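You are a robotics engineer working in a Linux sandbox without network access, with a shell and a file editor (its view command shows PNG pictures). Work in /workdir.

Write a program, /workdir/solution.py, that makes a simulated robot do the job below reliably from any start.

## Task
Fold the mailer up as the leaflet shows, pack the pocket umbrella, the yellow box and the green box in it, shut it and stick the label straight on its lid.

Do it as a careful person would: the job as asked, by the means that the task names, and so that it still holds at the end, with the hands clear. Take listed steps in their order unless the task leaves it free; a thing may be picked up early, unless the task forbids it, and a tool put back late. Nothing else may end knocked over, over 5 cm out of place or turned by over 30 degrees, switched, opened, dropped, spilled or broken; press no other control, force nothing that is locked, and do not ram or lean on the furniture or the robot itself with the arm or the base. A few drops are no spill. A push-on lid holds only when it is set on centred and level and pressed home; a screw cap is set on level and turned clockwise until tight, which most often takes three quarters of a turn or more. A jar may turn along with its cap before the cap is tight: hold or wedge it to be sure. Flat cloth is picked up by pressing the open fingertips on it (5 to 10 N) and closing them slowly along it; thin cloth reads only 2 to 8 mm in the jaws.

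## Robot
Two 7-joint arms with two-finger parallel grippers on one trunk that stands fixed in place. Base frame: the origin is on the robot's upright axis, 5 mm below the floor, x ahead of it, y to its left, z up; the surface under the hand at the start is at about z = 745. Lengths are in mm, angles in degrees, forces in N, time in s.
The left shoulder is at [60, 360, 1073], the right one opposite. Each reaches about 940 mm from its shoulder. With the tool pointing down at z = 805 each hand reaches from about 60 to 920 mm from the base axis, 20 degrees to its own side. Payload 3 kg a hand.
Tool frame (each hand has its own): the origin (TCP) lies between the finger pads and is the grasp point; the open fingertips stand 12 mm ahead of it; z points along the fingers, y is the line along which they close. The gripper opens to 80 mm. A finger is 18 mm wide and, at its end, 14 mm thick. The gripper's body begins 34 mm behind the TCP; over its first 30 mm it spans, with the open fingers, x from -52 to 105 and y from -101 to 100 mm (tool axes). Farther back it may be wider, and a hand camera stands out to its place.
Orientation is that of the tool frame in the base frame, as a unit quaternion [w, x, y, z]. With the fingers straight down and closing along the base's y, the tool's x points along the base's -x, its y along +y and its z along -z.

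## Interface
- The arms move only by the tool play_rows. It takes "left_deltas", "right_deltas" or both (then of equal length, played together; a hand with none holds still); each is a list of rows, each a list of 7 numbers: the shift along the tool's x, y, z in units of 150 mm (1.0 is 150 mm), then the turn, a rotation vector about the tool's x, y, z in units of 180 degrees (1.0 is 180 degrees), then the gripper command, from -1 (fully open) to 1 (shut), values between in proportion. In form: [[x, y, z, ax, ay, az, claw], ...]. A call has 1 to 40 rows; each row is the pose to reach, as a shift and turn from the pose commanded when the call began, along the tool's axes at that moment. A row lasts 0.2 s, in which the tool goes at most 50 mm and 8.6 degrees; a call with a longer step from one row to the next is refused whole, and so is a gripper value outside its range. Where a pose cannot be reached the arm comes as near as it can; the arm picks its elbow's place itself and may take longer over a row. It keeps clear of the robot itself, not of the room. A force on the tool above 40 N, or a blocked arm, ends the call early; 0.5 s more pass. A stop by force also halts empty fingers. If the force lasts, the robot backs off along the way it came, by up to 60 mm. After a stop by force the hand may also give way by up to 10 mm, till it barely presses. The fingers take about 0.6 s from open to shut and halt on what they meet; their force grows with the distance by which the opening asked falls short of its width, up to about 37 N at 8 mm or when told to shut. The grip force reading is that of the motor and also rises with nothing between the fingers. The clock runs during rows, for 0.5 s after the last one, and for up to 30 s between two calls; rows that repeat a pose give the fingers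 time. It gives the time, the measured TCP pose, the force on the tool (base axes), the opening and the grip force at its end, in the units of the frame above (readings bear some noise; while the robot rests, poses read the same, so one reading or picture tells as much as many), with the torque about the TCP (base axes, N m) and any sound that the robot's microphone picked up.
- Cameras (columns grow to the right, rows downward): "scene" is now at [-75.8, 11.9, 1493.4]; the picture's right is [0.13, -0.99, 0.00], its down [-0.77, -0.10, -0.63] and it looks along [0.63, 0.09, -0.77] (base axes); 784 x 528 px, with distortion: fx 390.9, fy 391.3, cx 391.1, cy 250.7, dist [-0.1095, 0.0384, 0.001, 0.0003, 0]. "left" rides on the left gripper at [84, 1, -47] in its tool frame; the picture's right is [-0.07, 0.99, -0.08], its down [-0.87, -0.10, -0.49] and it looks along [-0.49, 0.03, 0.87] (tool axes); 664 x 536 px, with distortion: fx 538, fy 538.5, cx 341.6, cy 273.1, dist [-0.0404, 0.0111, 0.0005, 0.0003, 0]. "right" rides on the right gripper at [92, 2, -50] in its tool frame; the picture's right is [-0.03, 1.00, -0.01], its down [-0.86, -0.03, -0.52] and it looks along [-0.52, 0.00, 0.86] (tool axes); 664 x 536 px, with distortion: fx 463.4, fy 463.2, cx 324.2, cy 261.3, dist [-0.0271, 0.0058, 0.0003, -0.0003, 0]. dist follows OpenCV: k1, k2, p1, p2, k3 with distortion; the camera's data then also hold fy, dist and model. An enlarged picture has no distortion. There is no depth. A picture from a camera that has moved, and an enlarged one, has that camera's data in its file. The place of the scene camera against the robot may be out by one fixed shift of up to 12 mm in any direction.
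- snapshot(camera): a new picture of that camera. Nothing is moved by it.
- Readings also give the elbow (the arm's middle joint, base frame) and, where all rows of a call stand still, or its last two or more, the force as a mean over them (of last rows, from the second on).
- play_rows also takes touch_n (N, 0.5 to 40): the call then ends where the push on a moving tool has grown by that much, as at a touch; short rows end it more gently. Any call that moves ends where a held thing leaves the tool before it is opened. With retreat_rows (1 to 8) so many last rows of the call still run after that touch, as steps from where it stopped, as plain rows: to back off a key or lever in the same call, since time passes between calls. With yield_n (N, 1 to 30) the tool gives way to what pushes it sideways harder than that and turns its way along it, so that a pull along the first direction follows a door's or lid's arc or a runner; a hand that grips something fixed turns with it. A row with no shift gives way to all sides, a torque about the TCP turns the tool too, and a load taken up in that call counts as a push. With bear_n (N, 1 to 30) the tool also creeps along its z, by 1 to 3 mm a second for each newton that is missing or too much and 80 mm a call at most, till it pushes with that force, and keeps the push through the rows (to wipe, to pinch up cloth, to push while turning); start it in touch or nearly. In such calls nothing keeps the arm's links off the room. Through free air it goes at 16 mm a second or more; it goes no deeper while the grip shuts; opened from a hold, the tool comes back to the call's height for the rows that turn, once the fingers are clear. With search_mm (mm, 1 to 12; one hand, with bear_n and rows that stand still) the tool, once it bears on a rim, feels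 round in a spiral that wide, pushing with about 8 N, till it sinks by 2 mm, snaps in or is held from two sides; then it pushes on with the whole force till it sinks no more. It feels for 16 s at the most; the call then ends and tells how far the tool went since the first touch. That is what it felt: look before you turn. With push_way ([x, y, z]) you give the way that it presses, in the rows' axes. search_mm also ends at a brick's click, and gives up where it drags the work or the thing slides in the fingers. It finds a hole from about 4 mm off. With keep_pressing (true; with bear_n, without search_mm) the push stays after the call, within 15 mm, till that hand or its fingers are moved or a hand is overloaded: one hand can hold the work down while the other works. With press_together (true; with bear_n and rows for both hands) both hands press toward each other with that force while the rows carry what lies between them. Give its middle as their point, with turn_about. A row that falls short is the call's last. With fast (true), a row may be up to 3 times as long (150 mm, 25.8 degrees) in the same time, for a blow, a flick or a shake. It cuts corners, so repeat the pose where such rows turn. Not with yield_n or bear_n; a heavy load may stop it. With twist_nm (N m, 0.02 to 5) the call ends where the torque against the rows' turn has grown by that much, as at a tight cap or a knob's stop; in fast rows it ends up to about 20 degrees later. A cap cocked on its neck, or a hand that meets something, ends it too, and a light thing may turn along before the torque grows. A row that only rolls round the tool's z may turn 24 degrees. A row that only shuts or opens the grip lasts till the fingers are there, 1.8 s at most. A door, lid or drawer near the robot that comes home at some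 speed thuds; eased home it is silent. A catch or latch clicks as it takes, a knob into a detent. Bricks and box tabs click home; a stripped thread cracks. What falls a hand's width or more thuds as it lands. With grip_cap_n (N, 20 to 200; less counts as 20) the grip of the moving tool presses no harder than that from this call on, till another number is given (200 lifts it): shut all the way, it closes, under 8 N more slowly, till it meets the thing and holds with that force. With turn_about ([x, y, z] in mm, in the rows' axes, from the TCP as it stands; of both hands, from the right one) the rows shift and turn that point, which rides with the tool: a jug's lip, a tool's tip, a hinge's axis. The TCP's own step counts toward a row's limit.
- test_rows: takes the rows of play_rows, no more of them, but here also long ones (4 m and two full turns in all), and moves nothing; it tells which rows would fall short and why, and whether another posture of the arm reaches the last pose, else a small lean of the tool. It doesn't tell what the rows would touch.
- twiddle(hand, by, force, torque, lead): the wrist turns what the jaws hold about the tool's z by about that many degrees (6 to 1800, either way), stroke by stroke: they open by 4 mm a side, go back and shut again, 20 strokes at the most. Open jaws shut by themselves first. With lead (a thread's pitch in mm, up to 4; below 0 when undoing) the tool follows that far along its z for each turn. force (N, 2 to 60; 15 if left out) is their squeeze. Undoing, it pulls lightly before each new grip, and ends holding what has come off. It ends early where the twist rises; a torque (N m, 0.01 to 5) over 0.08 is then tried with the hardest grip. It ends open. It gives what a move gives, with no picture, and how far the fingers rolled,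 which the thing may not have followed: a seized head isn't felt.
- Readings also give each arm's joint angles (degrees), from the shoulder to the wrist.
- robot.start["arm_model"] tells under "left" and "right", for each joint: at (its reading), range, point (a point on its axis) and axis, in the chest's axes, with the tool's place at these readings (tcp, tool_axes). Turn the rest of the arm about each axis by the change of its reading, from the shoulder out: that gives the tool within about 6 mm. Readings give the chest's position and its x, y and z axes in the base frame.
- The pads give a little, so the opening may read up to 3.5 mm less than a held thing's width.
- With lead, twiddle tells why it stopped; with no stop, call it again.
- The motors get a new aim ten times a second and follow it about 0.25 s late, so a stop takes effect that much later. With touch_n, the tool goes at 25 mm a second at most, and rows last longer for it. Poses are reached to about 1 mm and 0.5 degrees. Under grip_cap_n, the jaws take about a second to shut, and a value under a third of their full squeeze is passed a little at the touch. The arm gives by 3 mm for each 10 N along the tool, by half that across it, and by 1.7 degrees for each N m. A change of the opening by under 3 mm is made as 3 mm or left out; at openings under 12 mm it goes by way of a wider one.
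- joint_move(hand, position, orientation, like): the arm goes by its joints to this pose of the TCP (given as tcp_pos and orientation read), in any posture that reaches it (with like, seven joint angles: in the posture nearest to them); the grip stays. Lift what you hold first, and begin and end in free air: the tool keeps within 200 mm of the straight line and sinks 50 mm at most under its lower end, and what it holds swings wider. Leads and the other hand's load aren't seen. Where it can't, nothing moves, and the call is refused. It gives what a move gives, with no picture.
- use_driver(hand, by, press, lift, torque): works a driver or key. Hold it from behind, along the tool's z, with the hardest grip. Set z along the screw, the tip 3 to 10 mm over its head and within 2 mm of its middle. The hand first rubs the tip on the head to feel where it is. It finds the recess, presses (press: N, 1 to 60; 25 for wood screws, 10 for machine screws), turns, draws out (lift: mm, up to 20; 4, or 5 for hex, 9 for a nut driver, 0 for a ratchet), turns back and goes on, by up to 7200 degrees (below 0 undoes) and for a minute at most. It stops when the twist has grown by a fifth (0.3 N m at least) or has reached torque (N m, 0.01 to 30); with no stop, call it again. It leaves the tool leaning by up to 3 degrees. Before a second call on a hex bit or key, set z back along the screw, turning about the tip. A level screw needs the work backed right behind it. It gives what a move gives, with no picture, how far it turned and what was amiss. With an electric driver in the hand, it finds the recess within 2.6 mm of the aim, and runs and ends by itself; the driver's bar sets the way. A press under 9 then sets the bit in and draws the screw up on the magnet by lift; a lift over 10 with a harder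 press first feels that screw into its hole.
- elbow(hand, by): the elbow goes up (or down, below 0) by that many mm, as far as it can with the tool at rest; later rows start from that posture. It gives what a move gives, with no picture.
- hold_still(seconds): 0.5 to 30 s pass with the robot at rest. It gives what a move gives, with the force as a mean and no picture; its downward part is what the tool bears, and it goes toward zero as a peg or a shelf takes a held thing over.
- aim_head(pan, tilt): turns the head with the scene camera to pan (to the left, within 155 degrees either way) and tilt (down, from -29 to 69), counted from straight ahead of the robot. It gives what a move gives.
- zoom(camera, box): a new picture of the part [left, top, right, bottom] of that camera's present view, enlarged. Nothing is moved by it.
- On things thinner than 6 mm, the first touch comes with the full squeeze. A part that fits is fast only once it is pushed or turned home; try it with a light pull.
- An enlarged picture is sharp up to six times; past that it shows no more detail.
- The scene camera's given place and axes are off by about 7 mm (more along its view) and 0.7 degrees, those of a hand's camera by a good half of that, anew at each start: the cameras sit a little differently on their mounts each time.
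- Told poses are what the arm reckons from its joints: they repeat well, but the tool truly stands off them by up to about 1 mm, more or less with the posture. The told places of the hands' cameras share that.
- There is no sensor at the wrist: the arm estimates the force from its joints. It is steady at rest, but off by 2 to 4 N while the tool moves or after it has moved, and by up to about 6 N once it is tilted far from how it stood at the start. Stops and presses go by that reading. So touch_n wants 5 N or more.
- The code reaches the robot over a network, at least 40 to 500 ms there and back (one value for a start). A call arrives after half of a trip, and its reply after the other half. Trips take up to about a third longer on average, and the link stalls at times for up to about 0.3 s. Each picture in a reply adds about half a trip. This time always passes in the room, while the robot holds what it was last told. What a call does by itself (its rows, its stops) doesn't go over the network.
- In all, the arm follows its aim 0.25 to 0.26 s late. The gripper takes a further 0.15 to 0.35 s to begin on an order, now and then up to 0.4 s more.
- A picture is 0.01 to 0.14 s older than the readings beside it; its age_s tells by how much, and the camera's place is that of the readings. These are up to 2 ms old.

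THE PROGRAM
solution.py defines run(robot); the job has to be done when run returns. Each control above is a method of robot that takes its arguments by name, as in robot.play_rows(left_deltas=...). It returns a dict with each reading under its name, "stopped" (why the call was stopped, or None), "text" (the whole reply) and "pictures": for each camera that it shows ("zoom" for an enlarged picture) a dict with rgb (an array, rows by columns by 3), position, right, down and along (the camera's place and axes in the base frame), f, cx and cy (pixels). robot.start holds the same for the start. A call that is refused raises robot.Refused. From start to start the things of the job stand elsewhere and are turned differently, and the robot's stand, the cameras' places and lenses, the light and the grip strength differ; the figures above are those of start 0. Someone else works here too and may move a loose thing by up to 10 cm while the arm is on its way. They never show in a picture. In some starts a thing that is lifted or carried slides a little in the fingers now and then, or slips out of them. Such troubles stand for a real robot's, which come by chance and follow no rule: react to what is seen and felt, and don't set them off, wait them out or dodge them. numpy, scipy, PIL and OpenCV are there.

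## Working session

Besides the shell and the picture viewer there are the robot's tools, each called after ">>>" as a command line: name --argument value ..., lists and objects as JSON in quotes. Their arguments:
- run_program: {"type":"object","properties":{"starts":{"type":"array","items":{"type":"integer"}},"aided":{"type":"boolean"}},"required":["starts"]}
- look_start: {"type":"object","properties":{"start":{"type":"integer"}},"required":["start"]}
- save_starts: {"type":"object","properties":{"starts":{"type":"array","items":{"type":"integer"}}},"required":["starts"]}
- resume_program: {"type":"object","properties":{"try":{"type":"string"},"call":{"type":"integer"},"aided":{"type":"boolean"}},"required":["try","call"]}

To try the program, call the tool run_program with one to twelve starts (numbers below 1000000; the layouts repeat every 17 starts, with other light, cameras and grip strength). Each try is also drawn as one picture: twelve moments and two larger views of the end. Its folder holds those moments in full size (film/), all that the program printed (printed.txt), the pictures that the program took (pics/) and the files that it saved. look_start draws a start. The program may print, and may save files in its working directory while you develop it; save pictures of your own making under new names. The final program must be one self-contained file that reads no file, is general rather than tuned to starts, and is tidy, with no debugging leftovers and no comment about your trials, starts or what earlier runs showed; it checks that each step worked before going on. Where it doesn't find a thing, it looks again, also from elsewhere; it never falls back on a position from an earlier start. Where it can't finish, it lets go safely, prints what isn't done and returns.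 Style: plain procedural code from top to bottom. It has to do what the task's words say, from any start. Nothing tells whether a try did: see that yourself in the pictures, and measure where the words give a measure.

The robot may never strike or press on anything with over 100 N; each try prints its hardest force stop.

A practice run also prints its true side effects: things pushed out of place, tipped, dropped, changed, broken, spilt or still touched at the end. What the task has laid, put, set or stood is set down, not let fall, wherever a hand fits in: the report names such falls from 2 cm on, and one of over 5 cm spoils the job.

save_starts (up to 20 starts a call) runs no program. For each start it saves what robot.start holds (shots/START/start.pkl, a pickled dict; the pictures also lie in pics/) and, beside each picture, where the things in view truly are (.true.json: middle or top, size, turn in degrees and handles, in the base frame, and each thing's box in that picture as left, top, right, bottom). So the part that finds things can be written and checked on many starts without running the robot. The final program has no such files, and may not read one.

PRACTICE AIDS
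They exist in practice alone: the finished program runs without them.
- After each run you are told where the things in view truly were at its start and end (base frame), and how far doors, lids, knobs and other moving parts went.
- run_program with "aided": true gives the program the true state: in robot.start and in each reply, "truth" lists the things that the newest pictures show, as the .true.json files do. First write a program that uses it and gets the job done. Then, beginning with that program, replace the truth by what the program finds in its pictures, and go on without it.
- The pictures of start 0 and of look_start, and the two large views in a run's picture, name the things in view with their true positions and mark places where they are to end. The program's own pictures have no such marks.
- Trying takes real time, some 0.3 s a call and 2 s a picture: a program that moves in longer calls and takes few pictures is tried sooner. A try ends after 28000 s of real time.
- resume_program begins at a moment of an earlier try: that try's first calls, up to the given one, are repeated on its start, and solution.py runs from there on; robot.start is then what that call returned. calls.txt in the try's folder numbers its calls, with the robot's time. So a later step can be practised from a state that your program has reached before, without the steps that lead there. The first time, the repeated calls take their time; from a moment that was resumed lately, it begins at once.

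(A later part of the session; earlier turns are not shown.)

View /workdir/pics/v.png

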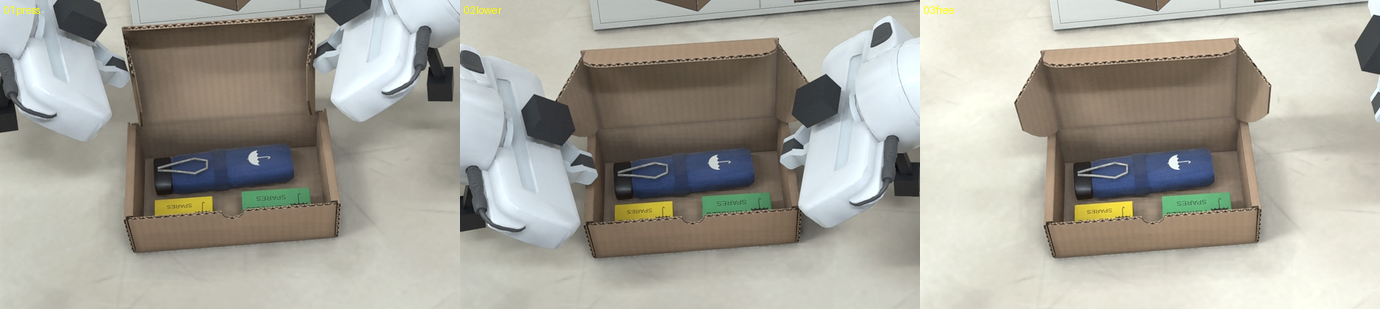

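```bash
cd /workdir; ls; ls src dev; cat src/10_core.py
```

```text
__pycache__
dev
pics
runs
shots
solution.py
src
start0
dev:
be-1.npz
be1.npz
dbg.py
e1.py
e10.py
e11.py
e12.py
e13.py
e14.py
e15.py
e16.py
e17.py
e18.py
e19.py
e2.py
e20.py
e21.py
e3.py
e4.py
e5.py
e6.py
e7.py
e8.py
e9.py
geo.py
lay.py
lg
lib0.py
log.txt
mk
mont.py
o1
o2
off.py
rect.py
t1.py
t10.py
t2.py
t3.py
t4.py
t5.py
t6.py
t7.py
t8.py
t9.py

src:
10_core.py
50_fold.py
60_pack.py
70_shut.py
import cv2
import numpy as np
from numpy.linalg import inv, norm
from scipy.optimize import least_squares
from scipy.spatial.transform import Rotation

X, Y, Z = np.eye(3)
HANDS = ("left", "right")
SIDE = {"left": -1, "right": 1}
OTHER = {"left": "right", "right": "left"}

state = {}


class Trouble(Exception):
    """A step did not work."""


# ---------------------------------------------------------------- poses

def sin(degrees):
    return np.sin(np.radians(degrees))


def cos(degrees):
    return np.cos(np.radians(degrees))


def wrap(degrees, period=360):
    return (degrees + period / 2) % period - period / 2


def unit(vector):
    return np.asarray(vector, float) / norm(vector)


def heading(vector):
    return np.degrees(np.arctan2(vector[1], vector[0]))


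def rot(axis, degrees):
    return Rotation.from_rotvec(unit(axis) * np.radians(degrees)).as_matrix()


def axes(z, x):
    """The rotation with this z axis and the x axis nearest to x."""
    z = unit(z)
    x = unit(x - z * np.dot(x, z))
    return np.column_stack([x, np.cross(z, x), z])


def pose(position, rotation=np.eye(3)):
    result = np.eye(4)
    result[:3, :3], result[:3, 3] = rotation, position
    return result


def about(point, axis, degrees):
    """The motion that turns about a line."""
    turn = rot(axis, degrees)
    return pose(point - turn @ point, turn)


def carry(frame, points):
    return np.asarray(points, float) @ frame[:3, :3].T + frame[:3, 3]


def up(frame, height):
    return pose([0, 0, height]) @ frame


def back(frame, distance):
    """A tool pose drawn back along its fingers."""
    return frame @ pose([0, 0, -distance])


def tip(rotation, place, y=0, x=0, z=12):
    """The tool pose that puts the tool's point (x, y, z) at a place."""
    return pose(place - rotation @ [x, y, z], rotation)


def between(first, second, part):
    turn = Rotation.from_matrix(first[:3, :3].T @ second[:3, :3]).as_rotvec()
    return pose(first[:3, 3] * (1 - part) + second[:3, 3] * part,
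                first[:3, :3] @ Rotation.from_rotvec(turn * part).as_matrix())


def gap(first, second):
    """Distance and angle between two poses."""
    turn = Rotation.from_matrix(first[:3, :3].T @ second[:3, :3])
    return np.array([norm(first[:3, 3] - second[:3, 3]), np.degrees(turn.magnitude())])


# ---------------------------------------------------------------- moving the arms

def reading(hand, name):
    return np.array(state["readings"][f"{hand}_{name}"], float)


def measured(hand):
    w, x, y, z = reading(hand, "orientation")
    return pose(reading(hand, "tcp_pos"), Rotation.from_quat([x, y, z, w]).as_matrix())


def aim(hand):
    """The pose that the hand was last told."""
    return state["aim"][hand]


def begin(robot):
    state.update(robot=robot, clicks=0, readings=robot.hold_still(seconds=0.5))
    state["aim"] = {hand: measured(hand) for hand in HANDS}
    state["opening"] = {hand: float(reading(hand, "grip_width")) for hand in HANDS}


def spread_rows(paths, step, turn):
    """Cuts the hands' waypoints into rows of (pose, opening) that keep in step."""
    rows = {hand: [(aim(hand), state["opening"][hand])] for hand in paths}
    for index in range(max(map(len, paths.values()))):
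        legs = {}
        for hand, path in paths.items():
            goal = path[min(index, len(path) - 1)]
            legs[hand] = rows[hand][-1] + (goal if isinstance(goal, tuple) else (goal, rows[hand][-1][1]))
        count = int(max(max(gap(leg[0], leg[2]) / [step, turn]) for leg in legs.values()) * 0.999) + 1
        for hand, (start, was, goal, opening) in legs.items():
            rows[hand] += [(between(start, goal, part), was + (opening - was) * part)
                           for part in np.arange(1, count + 1) / count]
    return {hand: found[1:] + found[-1:] for hand, found in rows.items()}


def go(paths, step=30, turn=6, **options):
    """Moves hands through waypoints: poses or (pose, opening). Returns why it stopped, or None."""
    paths = {hand: path if isinstance(path, list) else [path] for hand, path in paths.items()}
    rows = spread_rows(paths, step, turn)
    for first in range(0, len(next(iter(rows.values()))), 40):
        deltas = {}
        for hand in rows:
            part = [(inv(aim(hand)) @ goal, opening) for goal, opening in rows[hand][first:first + 40]]
            deltas[hand + "_deltas"] = [
                np.r_[move[:3, 3] / 150, Rotation.from_matrix(move[:3, :3]).as_rotvec() / np.pi,
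                      np.clip(1 - opening / 40, -1, 1)].tolist() for move, opening in part]
        state["readings"] = state["robot"].play_rows(**deltas, **options)
        state["clicks"] += state["readings"]["text"].count("click")
        for hand in rows:
            state["aim"][hand], state["opening"][hand] = rows[hand][first:first + 40][-1]
        stopped = state["readings"]["stopped"]
        if stopped:
            state["aim"] = {hand: measured(hand) for hand in HANDS}
            return stopped
        if "out of reach" in state["readings"]["text"]:
            short = [hand for hand in rows if any(gap(aim(hand), measured(hand)) > [6, 4])]
            state["aim"].update({hand: measured(hand) for hand in short})
            if short:
                return "out of reach"
    return None


def jaws(hand, opening, **options):
    go({hand: (aim(hand), opening)}, **options)
    return float(reading(hand, "grip_width"))


def swing(hand, goal, like):
    """Takes the arm to a pose by its joints, in the posture nearest to the given one."""
    x, y, z, w = Rotation.from_matrix(goal[:3, :3]).as_quat().tolist()
    state["readings"] = state["robot"].joint_move(
        hand=hand, position=goal[:3, 3].tolist(), orientation=[w, x, y, z], like=[float(angle) for angle in like])
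    state["aim"][hand] = measured(hand)


def bear(hand, force):
    """Presses straight down with this force."""
    for attempt in range(4):
        error = reading(hand, "wrist_force") - [0, 0, force]
        if attempt and max(abs(error)) < 3:
            break
        go({hand: pose(np.clip(error * [0.25, 0.25, 0.3], -6, 6)) @ aim(hand)}, step=2)


def settle(hand):
    """A free hand stands where it was told to."""
    state["aim"][hand] = measured(hand)


def move(hand, path, step=30, turn=6, **options):
    stopped = go({hand: path}, step, turn, **options)
    if stopped:
        raise Trouble(f"the {hand} arm stopped: {stopped}")


def glide(hand, path, step=40):
    """Moves through free air."""
    move(hand, path, step, 8)
    goal = aim(hand)
    if any(gap(goal, measured(hand)) > [2, 1]):
        state["readings"] = state["robot"].hold_still(seconds=0.5)
        settle(hand)
        move(hand, goal)


def leaning(camera, along_x=0, along_y=0):
    """Fingers down, the hand camera toward a heading, the wrist leant toward x and y."""
    lean = np.hypot(along_x, along_y)
    upright = axes(-Z, [cos(camera), sin(camera), 0])
    return rot([-along_y, along_x, 0], lean) @ upright if lean else upright
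```

```bash
cd /workdir; cat src/50_fold.py src/60_pack.py src/70_shut.py
```

```text
# ---------------------------------------------------------------- folding the tray

HALF_DEPTH, HALF_WIDTH, WALL = 61.6, 103.3, 58.0


def at(hand, u, v, w, camera=270, out=0, rear=0):
    """A tool pose on the hand's own side of the mailer, given as for the right side."""
    side = SIDE[hand]
    return state["box"] @ pose([side * u, v, w], leaning(270 + side * (camera - 270), side * out, rear))


def stroke(hand, keys):
    """Waypoints from rows of u, v, w, camera, out, rear, opening."""
    return [(at(hand, *key[:6]), key[6]) for key in keys]


def rolled(angle):
    """The bottom panel turned up about the back crease."""
    return about([0, HALF_DEPTH, 1.5], -X, angle)


def on_front_wall(hand, front, roll=0):
    """The pinch on the front wall, in the mailer's frame."""
    side = SIDE[hand]
    return (rolled(roll) @ about([0, -HALF_DEPTH, 1.5], -X, front)
            @ pose([side * 75, -HALF_DEPTH - 44, 1.5], axes(Y, side * X)))


def raise_walls():
    box = state["box"]
    ramp = rot(-X, 50) @ axes(Y, -X)
    under = [box @ tip(ramp, carry(rolled(angle), [-75, -120.3, 0]), -20, 0, -6) for angle in range(0, 46, 5)]
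    holding = [box @ tip(leaning(270, 0, 35), [45, 102, w], 0, -8) for w in (80, 20, -2)]
    forward = box[:3, 1]
    go({"left": [(pose(60 * Z - 50 * forward) @ under[0], 40), pose(-25 * forward) @ under[0]],
        "right": [(holding[0], 80), holding[1]]})
    settle("left")
    settle("right")
    move("right", holding[2], 4)
    bear("right", 14)
    move("left", under, 10)
    move("left", (box @ on_front_wall("left", 0, 50), 10), 6)
    jaws("left", 0)
    move("left", [box @ on_front_wall("left", 0, angle) for angle in range(55, 76, 5)], 15)
    see('roll', box)
    glide("right", [back(aim("right"), 50), at("right", 230, 120, 130, 270, 15, 20), at("right", 300, 60, 150, 240, 25)])
    move("left", [box @ on_front_wall("left", 0, angle) for angle in range(80, 126, 5)], 15)
    see('roll', box)
    move("left", [box @ on_front_wall("left", max(0, 55 - angle), angle) for angle in range(120, -1, -5)], 20)
    move("left", [box @ on_front_wall("left", angle) for angle in range(60, 91, 5)])


BACK_EAR = [(150, 66, 26, 180, 42, 5, 80), (153, 56, 28, 180, 42, 5, 64), (154, 30, 41, 183, 39, 1, 59),
            (141, 14, 48, 187, 37, -4, 55), (119, 9, 52, 190, 34, -8, 50), (107, 23, 53, 218, 22, -7, 36),
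            (89, 44, 52, 245, 9, -6, 22), (75, 58, 49, 265, 0, -5, 14)]
FRONT_EAR = [(140, -128), (146, -94), (137, -71), (112, -57), (89, -57), (75, -64), (64, -75)]


def fold_ears(hand):
    sweep = stroke(hand, BACK_EAR)
    glide(hand, [(at(hand, 250, 66, 110, 180, 42, 5), 80), at(hand, 200, 66, 34, 180, 42, 5)])
    move(hand, sweep[:1], 12)
    move(hand, sweep[1:5], 10)
    move(hand, sweep[5:], 10)
    glide(hand, stroke(hand, [(70, 30, 75, 265, 0, -5, 14), (100, 0, 120, 280, 0, 0, 14), (140, -128, 100, 350, 0, 0, 60)]))
    move(hand, [at(hand, u, v, 44, 350) for u, v in FRONT_EAR], 12)
    glide(hand, [at(hand, 66, -62, 100, 350), at(hand, 150, -62, 130, 330)])


def tilt_up(holder, angle):
    """The holder's motion that tips the mailer up about the bottom edge on its own side."""
    side = SIDE[holder]
    return state["box"] @ about([side * HALF_WIDTH, 0, 0], side * Y, angle) @ inv(state["box"])


def outer_finger(hand, u, w, lean, opening):
    """The waypoint that puts the front edge of the outer finger's pad at (u, w)."""
    half = opening / 2
    return at(hand, u - half * cos(lean) + 12 * sin(lean), -15, w + half * sin(lean) + 12 * cos(lean), 270, lean), opening


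def inner_finger(hand, u, w, lean, opening, thickness=0):
    """The waypoint that puts a front edge of the inner finger at (u, w)."""
    span = opening + thickness
    return outer_finger(hand, u + span * cos(lean), w - span * sin(lean), lean, opening)


def on_door(angle, radius):
    return HALF_WIDTH + radius * cos(angle) + 1.5 * sin(angle), 1.5 + radius * sin(angle) - 1.5 * cos(angle)


def crease_door(hand):
    holder = OTHER[hand]
    level = aim(holder)
    glide(hand, [outer_finger(hand, 255, 90, 45, 80), outer_finger(hand, 250, 20, 45, 80)])
    move(holder, tilt_up(holder, 8) @ level, 10, 2)
    move(hand, outer_finger(hand, 208, 20, 45, 80), 10)
    move(holder, level, 10, 2)
    move(hand, [outer_finger(hand, *on_door(angle, 104), 45, 80) for angle in range(15, 81, 8)], 12)
    glide(hand, [outer_finger(hand, *on_door(angle, radius), 45, 80) for angle, radius in ((60, 104), (40, 104), (15, 150))])


def take_front_wall(hand):
    grasp = state["box"] @ on_front_wall(hand, 88)
    glide(hand, [at(hand, 240, -30, 160, 290, 25), (at(hand, 85, -HALF_DEPTH, 110, 360), 24)])
    move(hand, [up(grasp, 35), grasp], 15)
    jaws(hand, 0)


def leave_front_wall(hand):
    go({hand: measured(hand)})
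    jaws(hand, 24)
    glide(hand, [up(aim(hand), 70), at(hand, 200, -40, 140, 290, 20)])


def hold_ears(hand):
    """Drags the back ear forward with the palm till it lies on both ears, which keeps the two walls up."""
    press = [back(at(hand, 126, v - 58.5, w, 382, -0.37 * lean, 0.93 * lean), -34) for v, w, lean in
             ((43, 77, 0), (43, 65, 1.5), (35, 63, 1.5), (27, 61, 1.5), (17, 58, 1.5), (9, 55, 1.7), (-1, 54, 1.8), (-1, 49.5, 2.5))]
    glide(hand, [(up(press[0], 50), 0), press[0]], 15)
    move(hand, press, 4)
    see('straddle', state["box"]); log(carry(inv(state["box"])@measured(hand),[[0,63,-34],[0,-37,-34]]).ravel())


def on_top(angle, radius):
    return HALF_WIDTH - radius * sin(angle) + 1.5 * cos(angle), 1.5 + WALL + radius * cos(angle) + 1.5 * sin(angle)


def roll_side(hand):
    """Raises the outer wall and rolls the inner wall over the ears, between the open fingers."""
    box = state["box"]
    glide(hand, [inner_finger(hand, 222, 130, 38, 46, 12), inner_finger(hand, 218, 58, 38, 46, 12)])
    move(hand, [inner_finger(hand, 190, 58, 38, 46, 12)]
         + [inner_finger(hand, *on_door(angle, max(82, 122 - angle / 2)), min(angle, 45), 46, 12) for angle in range(40, 91, 10)], 10)
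    move(hand, [inner_finger(hand, *on_top(angle, 25), 45, 46, 12) for angle in (15, 30, 45)]
         + [inner_finger(hand, *on_top(angle, 18), 45, 46) for angle in (60, 72)], 4)
    see('roll', box)
    move(hand, [inner_finger(hand, 71, 68, 40, 46), inner_finger(hand, 60, 52, 25, 52), inner_finger(hand, 60, 34, 10, 48),
                inner_finger(hand, 68, 22, -3, 40)], 5, 3)
    see('roll', box)
    move(hand, [inner_finger(hand, 80, 23, 1, 27), inner_finger(hand, 85, 23, 2, 27)], 3, 2)
    see('roll', box)


def lock_side(hand):
    """Squeezes the rolled wall, and presses it down with the palm, till its tabs click."""
    clicks = state["clicks"]
    for attempt in range(2):
        jaws(hand, 0, grip_cap_n=20)
        see('shut', state["box"])
        for lean in (5, -3, 6, -4, 7, -4):
            if reading(hand, "grip_width") < 11:
                break
            go({hand: at(hand, 99.5, -15, 33, 270, lean)}, 2, 2)
            see('rock', state["box"])
        go({hand: [at(hand, 99.5, -15, 30), at(hand, 99.5, -15, 19)]}, 2, 2)
        see('lock', state["box"])
        go({hand: at(hand, 99.5, -15, 28)}, 3)
        jaws(hand, 14)
        go({hand: at(hand, 99.5, -15, 17)}, 2)
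        see('lock', state["box"])
        go({hand: at(hand, 99.5, -15, 30)}, 5)
        if state["clicks"] > clicks:
            break
    else:
        raise Trouble("the tabs did not click")
    jaws(hand, 30)
    glide(hand, [at(hand, 99, -15, 100), at(hand, 200, -30, 150, 290, 20)])


# ---------------------------------------------------------------- packing

def in_tray(hand, u, v, w, lean):
    """The fingertips at a place of the mailer, closing across it, the wrist leant to the front."""
    return state["box"] @ tip(leaning(270 + 90 * SIDE[hand], 0, -lean), np.array([u, v, w]))


def pick(hand, name):
    place, size = locate(name)
    easy = 180 + 90 * SIDE[hand]
    camera = easy + wrap(heading(place[:3, 0]) - easy, 180)
    depth = size[2] / 2 + 9 if name == "pocket umbrella" else 14
    grasp = tip(leaning(camera), place[:3, 3] + (size[2] - depth) * Z)
    glide(hand, [(up(grasp, 100), size[1] + 24), up(grasp, 30)])
    move(hand, grasp, 10)
    width = jaws(hand, 0, grip_cap_n=20)
    move(hand, up(grasp, 90))
    return width


def beside_lid(hand, camera):
    """Waypoints from where the hand is to the tray's front corner, clear of the lid."""
    u, v, w = (inv(state["box"]) @ aim(hand))[:3, 3]
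    return [at(hand, max(SIDE[hand] * u, 260), v, 115, camera), at(hand, 230, -60, 115, camera)]


def hold_tray(hand):
    grasp = at(hand, 76, -HALF_DEPTH, 52, 360, 40)
    glide(hand, [(back(grasp, 90), 24), back(grasp, 40)])
    move(hand, grasp, 12)
    jaws(hand, 0, grip_cap_n=200)


def leave_tray(hand):
    go({hand: measured(hand)})
    jaws(hand, 24)
    glide(hand, [back(aim(hand), 60), at(hand, 230, -60, 115, 360)])


def pack_umbrella():
    box = state["box"]
    width = pick("left", "pocket umbrella")
    glide("left", beside_lid("left", 360))
    hold_tray("right")
    glide("left", in_tray("left", -6, -50, 85, 8))
    move("left", [in_tray("left", -6, 10, 76, 8), in_tray("left", -6, 10, 22, 5)], 10)
    see("umb", box)
    jaws("left", width + 7)
    move("left", [in_tray("left", -6, 10, 50, 8), (in_tray("left", -6, -10, 70, 8), 40)], 10)
    jaws("left", 0)
    see("umb", box)
    move("left", [in_tray("left", -6, *key) for key in ((-29, 45, 0), (-29, 25, 0), (-23, 21, 0), (44 - width, 21, 4))], 4)
    see("umb", box)
    glide("left", [in_tray("left", -6, -25, 50, 8), in_tray("left", -6, -50, 100, 8), at("left", 230, -60, 115, 360)], 20)
    leave_tray("right")


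def pick_lengthwise(hand, name):
    """One finger first slides the box a little, so that the other is sure to pass its far end."""
    place, size = locate(name)
    easy = 180 + 45 * SIDE[hand]
    upright = leaning(easy + wrap(heading(place[:3, 1]) - easy, 180))
    tilted = upright @ rot(X, 17)
    along = upright[:, 1]
    end = place[:3, 3] + along * size[0] / 2 + (size[2] - 15) * Z
    glide(hand, [(tip(tilted, end + 8 * along + 100 * Z, 40), 80), tip(tilted, end + 8 * along + 30 * Z, 40)])
    move(hand, [tip(tilted, end + 8 * along, 40), tip(tilted, end - 3 * along, 40), tip(upright, end - 3 * along, 40),
                tip(upright, end - (3 + size[0] / 2) * along)], 6, 3)
    width = jaws(hand, 0, grip_cap_n=20)
    move(hand, up(aim(hand), 90))
    return width


def pack_box(hand, name, side):
    length = pick_lengthwise(hand, name)
    slant = leaning(270, -15 * side)
    over = [state["box"] @ tip(slant, np.array([side * u, -28, w]), side * length / 2) for u, w in
            ((68 - length, 85), (76 - length, 40), (78 - length, 13))]
    glide(hand, beside_lid(hand, 300) + over[:1])
    move(hand, over[1:], 10)
    see("box", state["box"])
    jaws(hand, length + 6)
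    glide(hand, over[1::-1] + [at(hand, 230, -60, 115, 300)], 20)


# ---------------------------------------------------------------- shutting the lid

LID, WING_HINGE = 119.4, 91.7


def lid_frame(angle):
    """On the lid's crease: x along it, y out of the lid's outer face, z along the lid."""
    return state["box"] @ pose([0, HALF_DEPTH, WALL + 1.5], rot(X, angle))


def wing_frame(hand, angle, lid):
    return lid_frame(lid) @ pose([SIDE[hand] * WING_HINGE, 0, 0], rot(Z, -SIDE[hand] * angle))


def flap_frame(angle, lid):
    return lid_frame(lid) @ pose([0, 0, LID], rot(X, angle))


def on_wing(hand, angle, lid):
    side = SIDE[hand]
    return wing_frame(hand, angle, lid) @ pose([side * 40, 0, 80], leaning(270 + side * 90, side * 28))


def on_flap(angle, lid):
    return flap_frame(angle, lid) @ pose([70, 0, 39], leaning(180, 60))


def crease_flap(lid):
    hold_tray("left")
    grasp = on_flap(0, lid)
    glide("right", [(at("right", 260, -20, 220, 290, 20), 40), at("right", 260, 40, 260, 180, 45), back(grasp, 90), back(grasp, 40)])
    move("right", grasp, 12)
    jaws("right", 0, grip_cap_n=200)
    move("right", [on_flap(angle, lid) for angle in range(5, 111, 5)])
    see('flap', state["box"])
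    move("right", [on_flap(angle, lid) for angle in range(105, 59, -5)])
    jaws("right", 30)
    glide("right", [back(aim("right"), 60), at("right", 260, 20, 230, 290, 30), at("right", 230, 60, 220, 360, 30)])
    leave_tray("left")


def crease_wings(lid):
    def both(keys, turn=6):
        stopped = go({hand: [on_wing(hand, key[HANDS.index(hand)], key[2]) for first, second in zip(keys, keys[1:])
                             for key in np.linspace(first, second, 11)[1:]] for hand in HANDS}, 20, turn)
        if stopped:
            raise Trouble(stopped)
    go({hand: [(back(on_wing(hand, 0, lid), 90), 40), back(on_wing(hand, 0, lid), 45)] for hand in HANDS})
    go({hand: on_wing(hand, 0, lid) for hand in HANDS}, 12)
    go({hand: (aim(hand), 0) for hand in HANDS})
    both([(0, 0, lid), (30, 30, -10), (30, 98, -10)], 8)
    see('wing', state["box"])
    both([(30, 98, -10), (45, 45, -10), (98, 45, -10)], 8)
    see('wing', state["box"])
    both([(98, 45, -10), (52, 52, 8)], 8)
    see('wing', state["box"])
    go({hand: (aim(hand), 30) for hand in HANDS})
    go({hand: back(aim(hand), 50) for hand in HANDS})


def lower_by_wings(lid):
    def touch(hand, angle, lid, clear=0):
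        side = SIDE[hand]
        place = carry(wing_frame(hand, angle, lid), [side * 32, 1.5 + clear, 85])
        return tip(state["box"][:3, :3] @ leaning(270 + side * 75, side * 45, -12), place, 0, -8)
    go({hand: [(up(touch(hand, 45, lid, 40), 20), 0), touch(hand, 45, lid, 15)] for hand in HANDS})
    go({hand: [touch(hand, angle, lid) for angle in range(46, 97, 10)] for hand in HANDS}, 5)
    see('press', state["box"])
    go({hand: [touch(hand, 96, angle) for angle in np.linspace(lid, 50, 12)] for hand in HANDS}, 10)
    see('lower', state["box"])
    go({hand: [touch(hand, 96, 50, 30), at(hand, 220, -40, 160, 360, 20)] for hand in HANDS})


def astride(flap, lid, clear=0):
    """One fingertip on the lid and the other on the flap."""
    front = carry(flap_frame(flap, lid), [0, 1.5 + clear, 34])
    rear = carry(lid_frame(lid), [0, 1.5 + clear, 75])
    across = state["box"][:3, 0]
    return tip(axes(np.cross(rear - front, across), across), (front + rear) / 2), min(norm(rear - front), 80)


def tuck_flap(lid):
    box = state["box"]
    glide("right", [(at("right", 150, -30, 220, 360), 80), up(astride(60, lid)[0], 50)])
    move("right", [astride(60, lid, 6), astride(60, 52), astride(80, 54)], 5, 3)
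    see('tuck', box)
    move("right", [astride(108, 58)], 5, 3)
    see('tuck', box)
    move("right", [astride(108, 64), astride(104, 70)], 4, 3)
    see('tuck', box)
    jaws("right", 70)
    glide("right", [up(aim("right"), 60), (at("right", 0, -45, 150, 360), 40)])
    see('tuck', box)
    go({"right": at("right", 0, -45, 72, 360)}, 5, touch_n=20)
    see('press', box)
    glide("right", [up(aim("right"), 60), at("right", 230, -60, 150, 360)])
```

```bash
cd /workdir; cat dev/dbg.py dev/mk dev/lg dev/e20.py dev/off.py
```

```text
# ======== debug
import pickle, sys
from PIL import Image
LOG=open('log.txt','w')
def log(*a): LOG.write(' '.join(map(str,a))+'\n'); LOG.flush()
np.set_printoptions(precision=1,suppress=True,linewidth=200)
TRUTH={}; DBG={'n':0,'verbose':True,'k':0}
class Spy:
    def __init__(s,r): s.r=r; s.start=r.start; s.Refused=r.Refused
    def __getattr__(s,n):
        def f(**k):
            DBG['n']+=1; r=getattr(s.r,n)(**k); note(r)
            if n in('play_rows','joint_move'): DBG['text']=r['text']
            return r
        return f
def note(r):
    for t in r.get('truth') or []: TRUTH[t['name']]=t
_begin=begin
def begin(robot):
    _begin(Spy(robot)); note(robot.start)
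    for h in HANDS:
        if reading(h,'finger_force')>8: state['opening'][h]=0
_go=go
def go(paths,*a,**k):
    goal={h:(p[-1] if isinstance(p,list) else p) for h,p in paths.items()}; goal={h:(g[0] if isinstance(g,tuple) else g) for h,g in goal.items()}
    s=_go(paths,*a,**k); r=state['readings']; f=sys._getframe(1)
    while f.f_code.co_name in('move','glide','jaws'): f=f.f_back
    extra=[l[:200] for l in DBG['text'].split('\n') if not l.startswith(('time_s','left_','right_','left joints','right joints','chest','head','stop'))]
    if (DBG['verbose'] and f.f_code.co_name not in('bear',)) or extra or (s and 'touch_n' not in k):
        log(f" #{DBG['n']} {f.f_code.co_name}",*[f"{h[0]} e{gap(measured(h),goal[h])} F{np.round(reading(h,'wrist_force')).astype(int)} g{r[h+'_grip_width']}"+(str(reading(h,'joint angles').astype(int)) if s else '') for h in paths],(s or '')[:80],extra or '')
    return s
def _proj(c,P):
    P=np.asarray(P,float)-c['position']; z=P@c['along']; x=P@c['right']/z; y=P@c['down']/z
    if c.get('dist') is not None:
        k1,k2,p1,p2,k3=c['dist']; r2=x*x+y*y; g=1+r2*(k1+r2*(k2+r2*k3)); x,y=x*g,y*g
    return np.array([c['cx']+c['f']*x,c['cy']+c['f']*y])
SHORT={'front wall':'f','back wall':'b','lid':'lid','tuck flap':'flap','front ear':'fe','back ear':'be','outer wall':'H1','wall top':'H2','inner wall':'H3','lid wing':'w'}
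def short(n):
    n=n[7:]
    for s in('left ','right '):
        if n.startswith(s): return SHORT.get(n[len(s):],n)+s[0].upper()
    return SHORT.get(n,n)
def see(name,M=None,half=230,cam='scene'):
    R=state['robot']
    if cam=='scene':
        if 'scene' not in DBG: DBG['scene']=R.snapshot(camera='scene')['pictures']['scene']
        c=DBG['scene']; P=M[:3,3]+[0,0,60]; p=_proj(c,P); w=half*c['f']/((P-c['position'])@c['along'])
        r=R.zoom(camera='scene',box=[int(b) for b in(max(0,p[0]-w),max(0,p[1]-w*.67),min(783,p[0]+w),min(527,p[1]+w*.67))])
    else: r=R.snapshot(camera=cam)
    c=list(r['pictures'].values())[0]; DBG['k']+=1; name='%02d%s'%(DBG['k'],name); T=r.get('truth') or []
    log(f"#{DBG['n']} pic",name,' '.join(f"{short(t['name'])}={t['now']:.1f}" for t in sorted(T,key=lambda t:t['name']) if 'now' in t and abs(t['now'])>1.5 and not(DBG.get('late') and 88<t['now']<91 and short(t['name'])[:2] not in('li','fl','wL','wR'))),[(t['centre'],t['yaw'],t['tilt']) for t in T if t['name']=='mailer'])
    Image.fromarray(c['rgb']).save(name+'.png'); pickle.dump((c,state['readings'],T),open(name+'.pkl','wb'))
def true_box():
    t=TRUTH['mailer']; return pose([*t['centre'][:2],t['foot_top_z'][0]],rot(Z,t['yaw']))
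def ang(n): return TRUTH['mailer '+n]['now']
# ======== experiment
def guard(f):
    def run(robot):
        try: f(robot)
        except Exception as e:
            import traceback; log('EXC',repr(e)[:300],[(t.name,t.lineno) for t in traceback.extract_tb(e.__traceback__)[1:]])
    return run
def angles(name,M):
    R=state['robot']; T={}
    for cam in('left','right','scene'):
        for t in R.snapshot(camera=cam).get('truth') or []: T[t['name']]=t
    log(f"#{DBG['n']} ang",name,' '.join(f"{short(n)}={t['now']:.1f}" for n,t in sorted(T.items()) if 'now' in t and abs(t['now'])>1.5 and not(DBG.get('late') and 88<t['now']<91 and short(t['name'])[:2] not in('li','fl','wL','wR'))),[(t['centre'],t['yaw'],t['tilt']) for t in T.values() if t['name']=='mailer'])
def true_item(name):
    t=TRUTH[name]; return pose([*t['centre'][:2],t['foot_top_z'][0]],rot(Z,t['yaw'])),np.array(t['size'])
def items():
    M=true_box()
    log('  items',*[f"{n[:6]} {carry(inv(M),TRUTH[n]['centre'])} y{wrap(TRUTH[n]['yaw']-TRUTH['mailer']['yaw'],180):.0f} t{TRUTH[n]['tilt']}" for n in('pocket umbrella','yellow box','green box')])
if 'locate' not in globals(): locate=true_item
#!/bin/bash
cd /workdir; cat src/*.py dev/dbg.py dev/$1.py > solution.py; echo "run=guard(run)" >> solution.py; python3 -m py_compile solution.py
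#!/bin/bash
d=$(ls -dt /workdir/runs/* | head -1); [ -n "$1" ] && d=$(ls -d /workdir/runs/$1*); echo $d; cut -c1-330 $d/log.txt
def run(robot):
    begin(robot); DBG['late']=1
    state['box']=M=pose([490,10,747],rot(Z,-90))
    lower_by_wings(-12); see('free',M); angles('free',M)
# load src for offline use, with geo as G
import sys,glob; sys.path.insert(0,'/workdir/dev')
import geo as G
for f in sorted(glob.glob('/workdir/src/*.py')): exec(open(f).read())
def check(hand,path,q=None):
    out=G.follow(hand,[p[0] if isinstance(p,tuple) else p for p in path],q); sh=np.array([60,-360*SIDE[hand],1073])
    d=[norm(G.fk(hand,q)[1][4]-sh) for q,e in out]
    return f"err {max(e for q,e in out):.0f} margin {min(G.margin(hand,q) for q,e in out):.0f} wrist {min(d):.0f}-{max(d):.0f} q0 {out[0][0]} q1 {out[-1][0]}"
```

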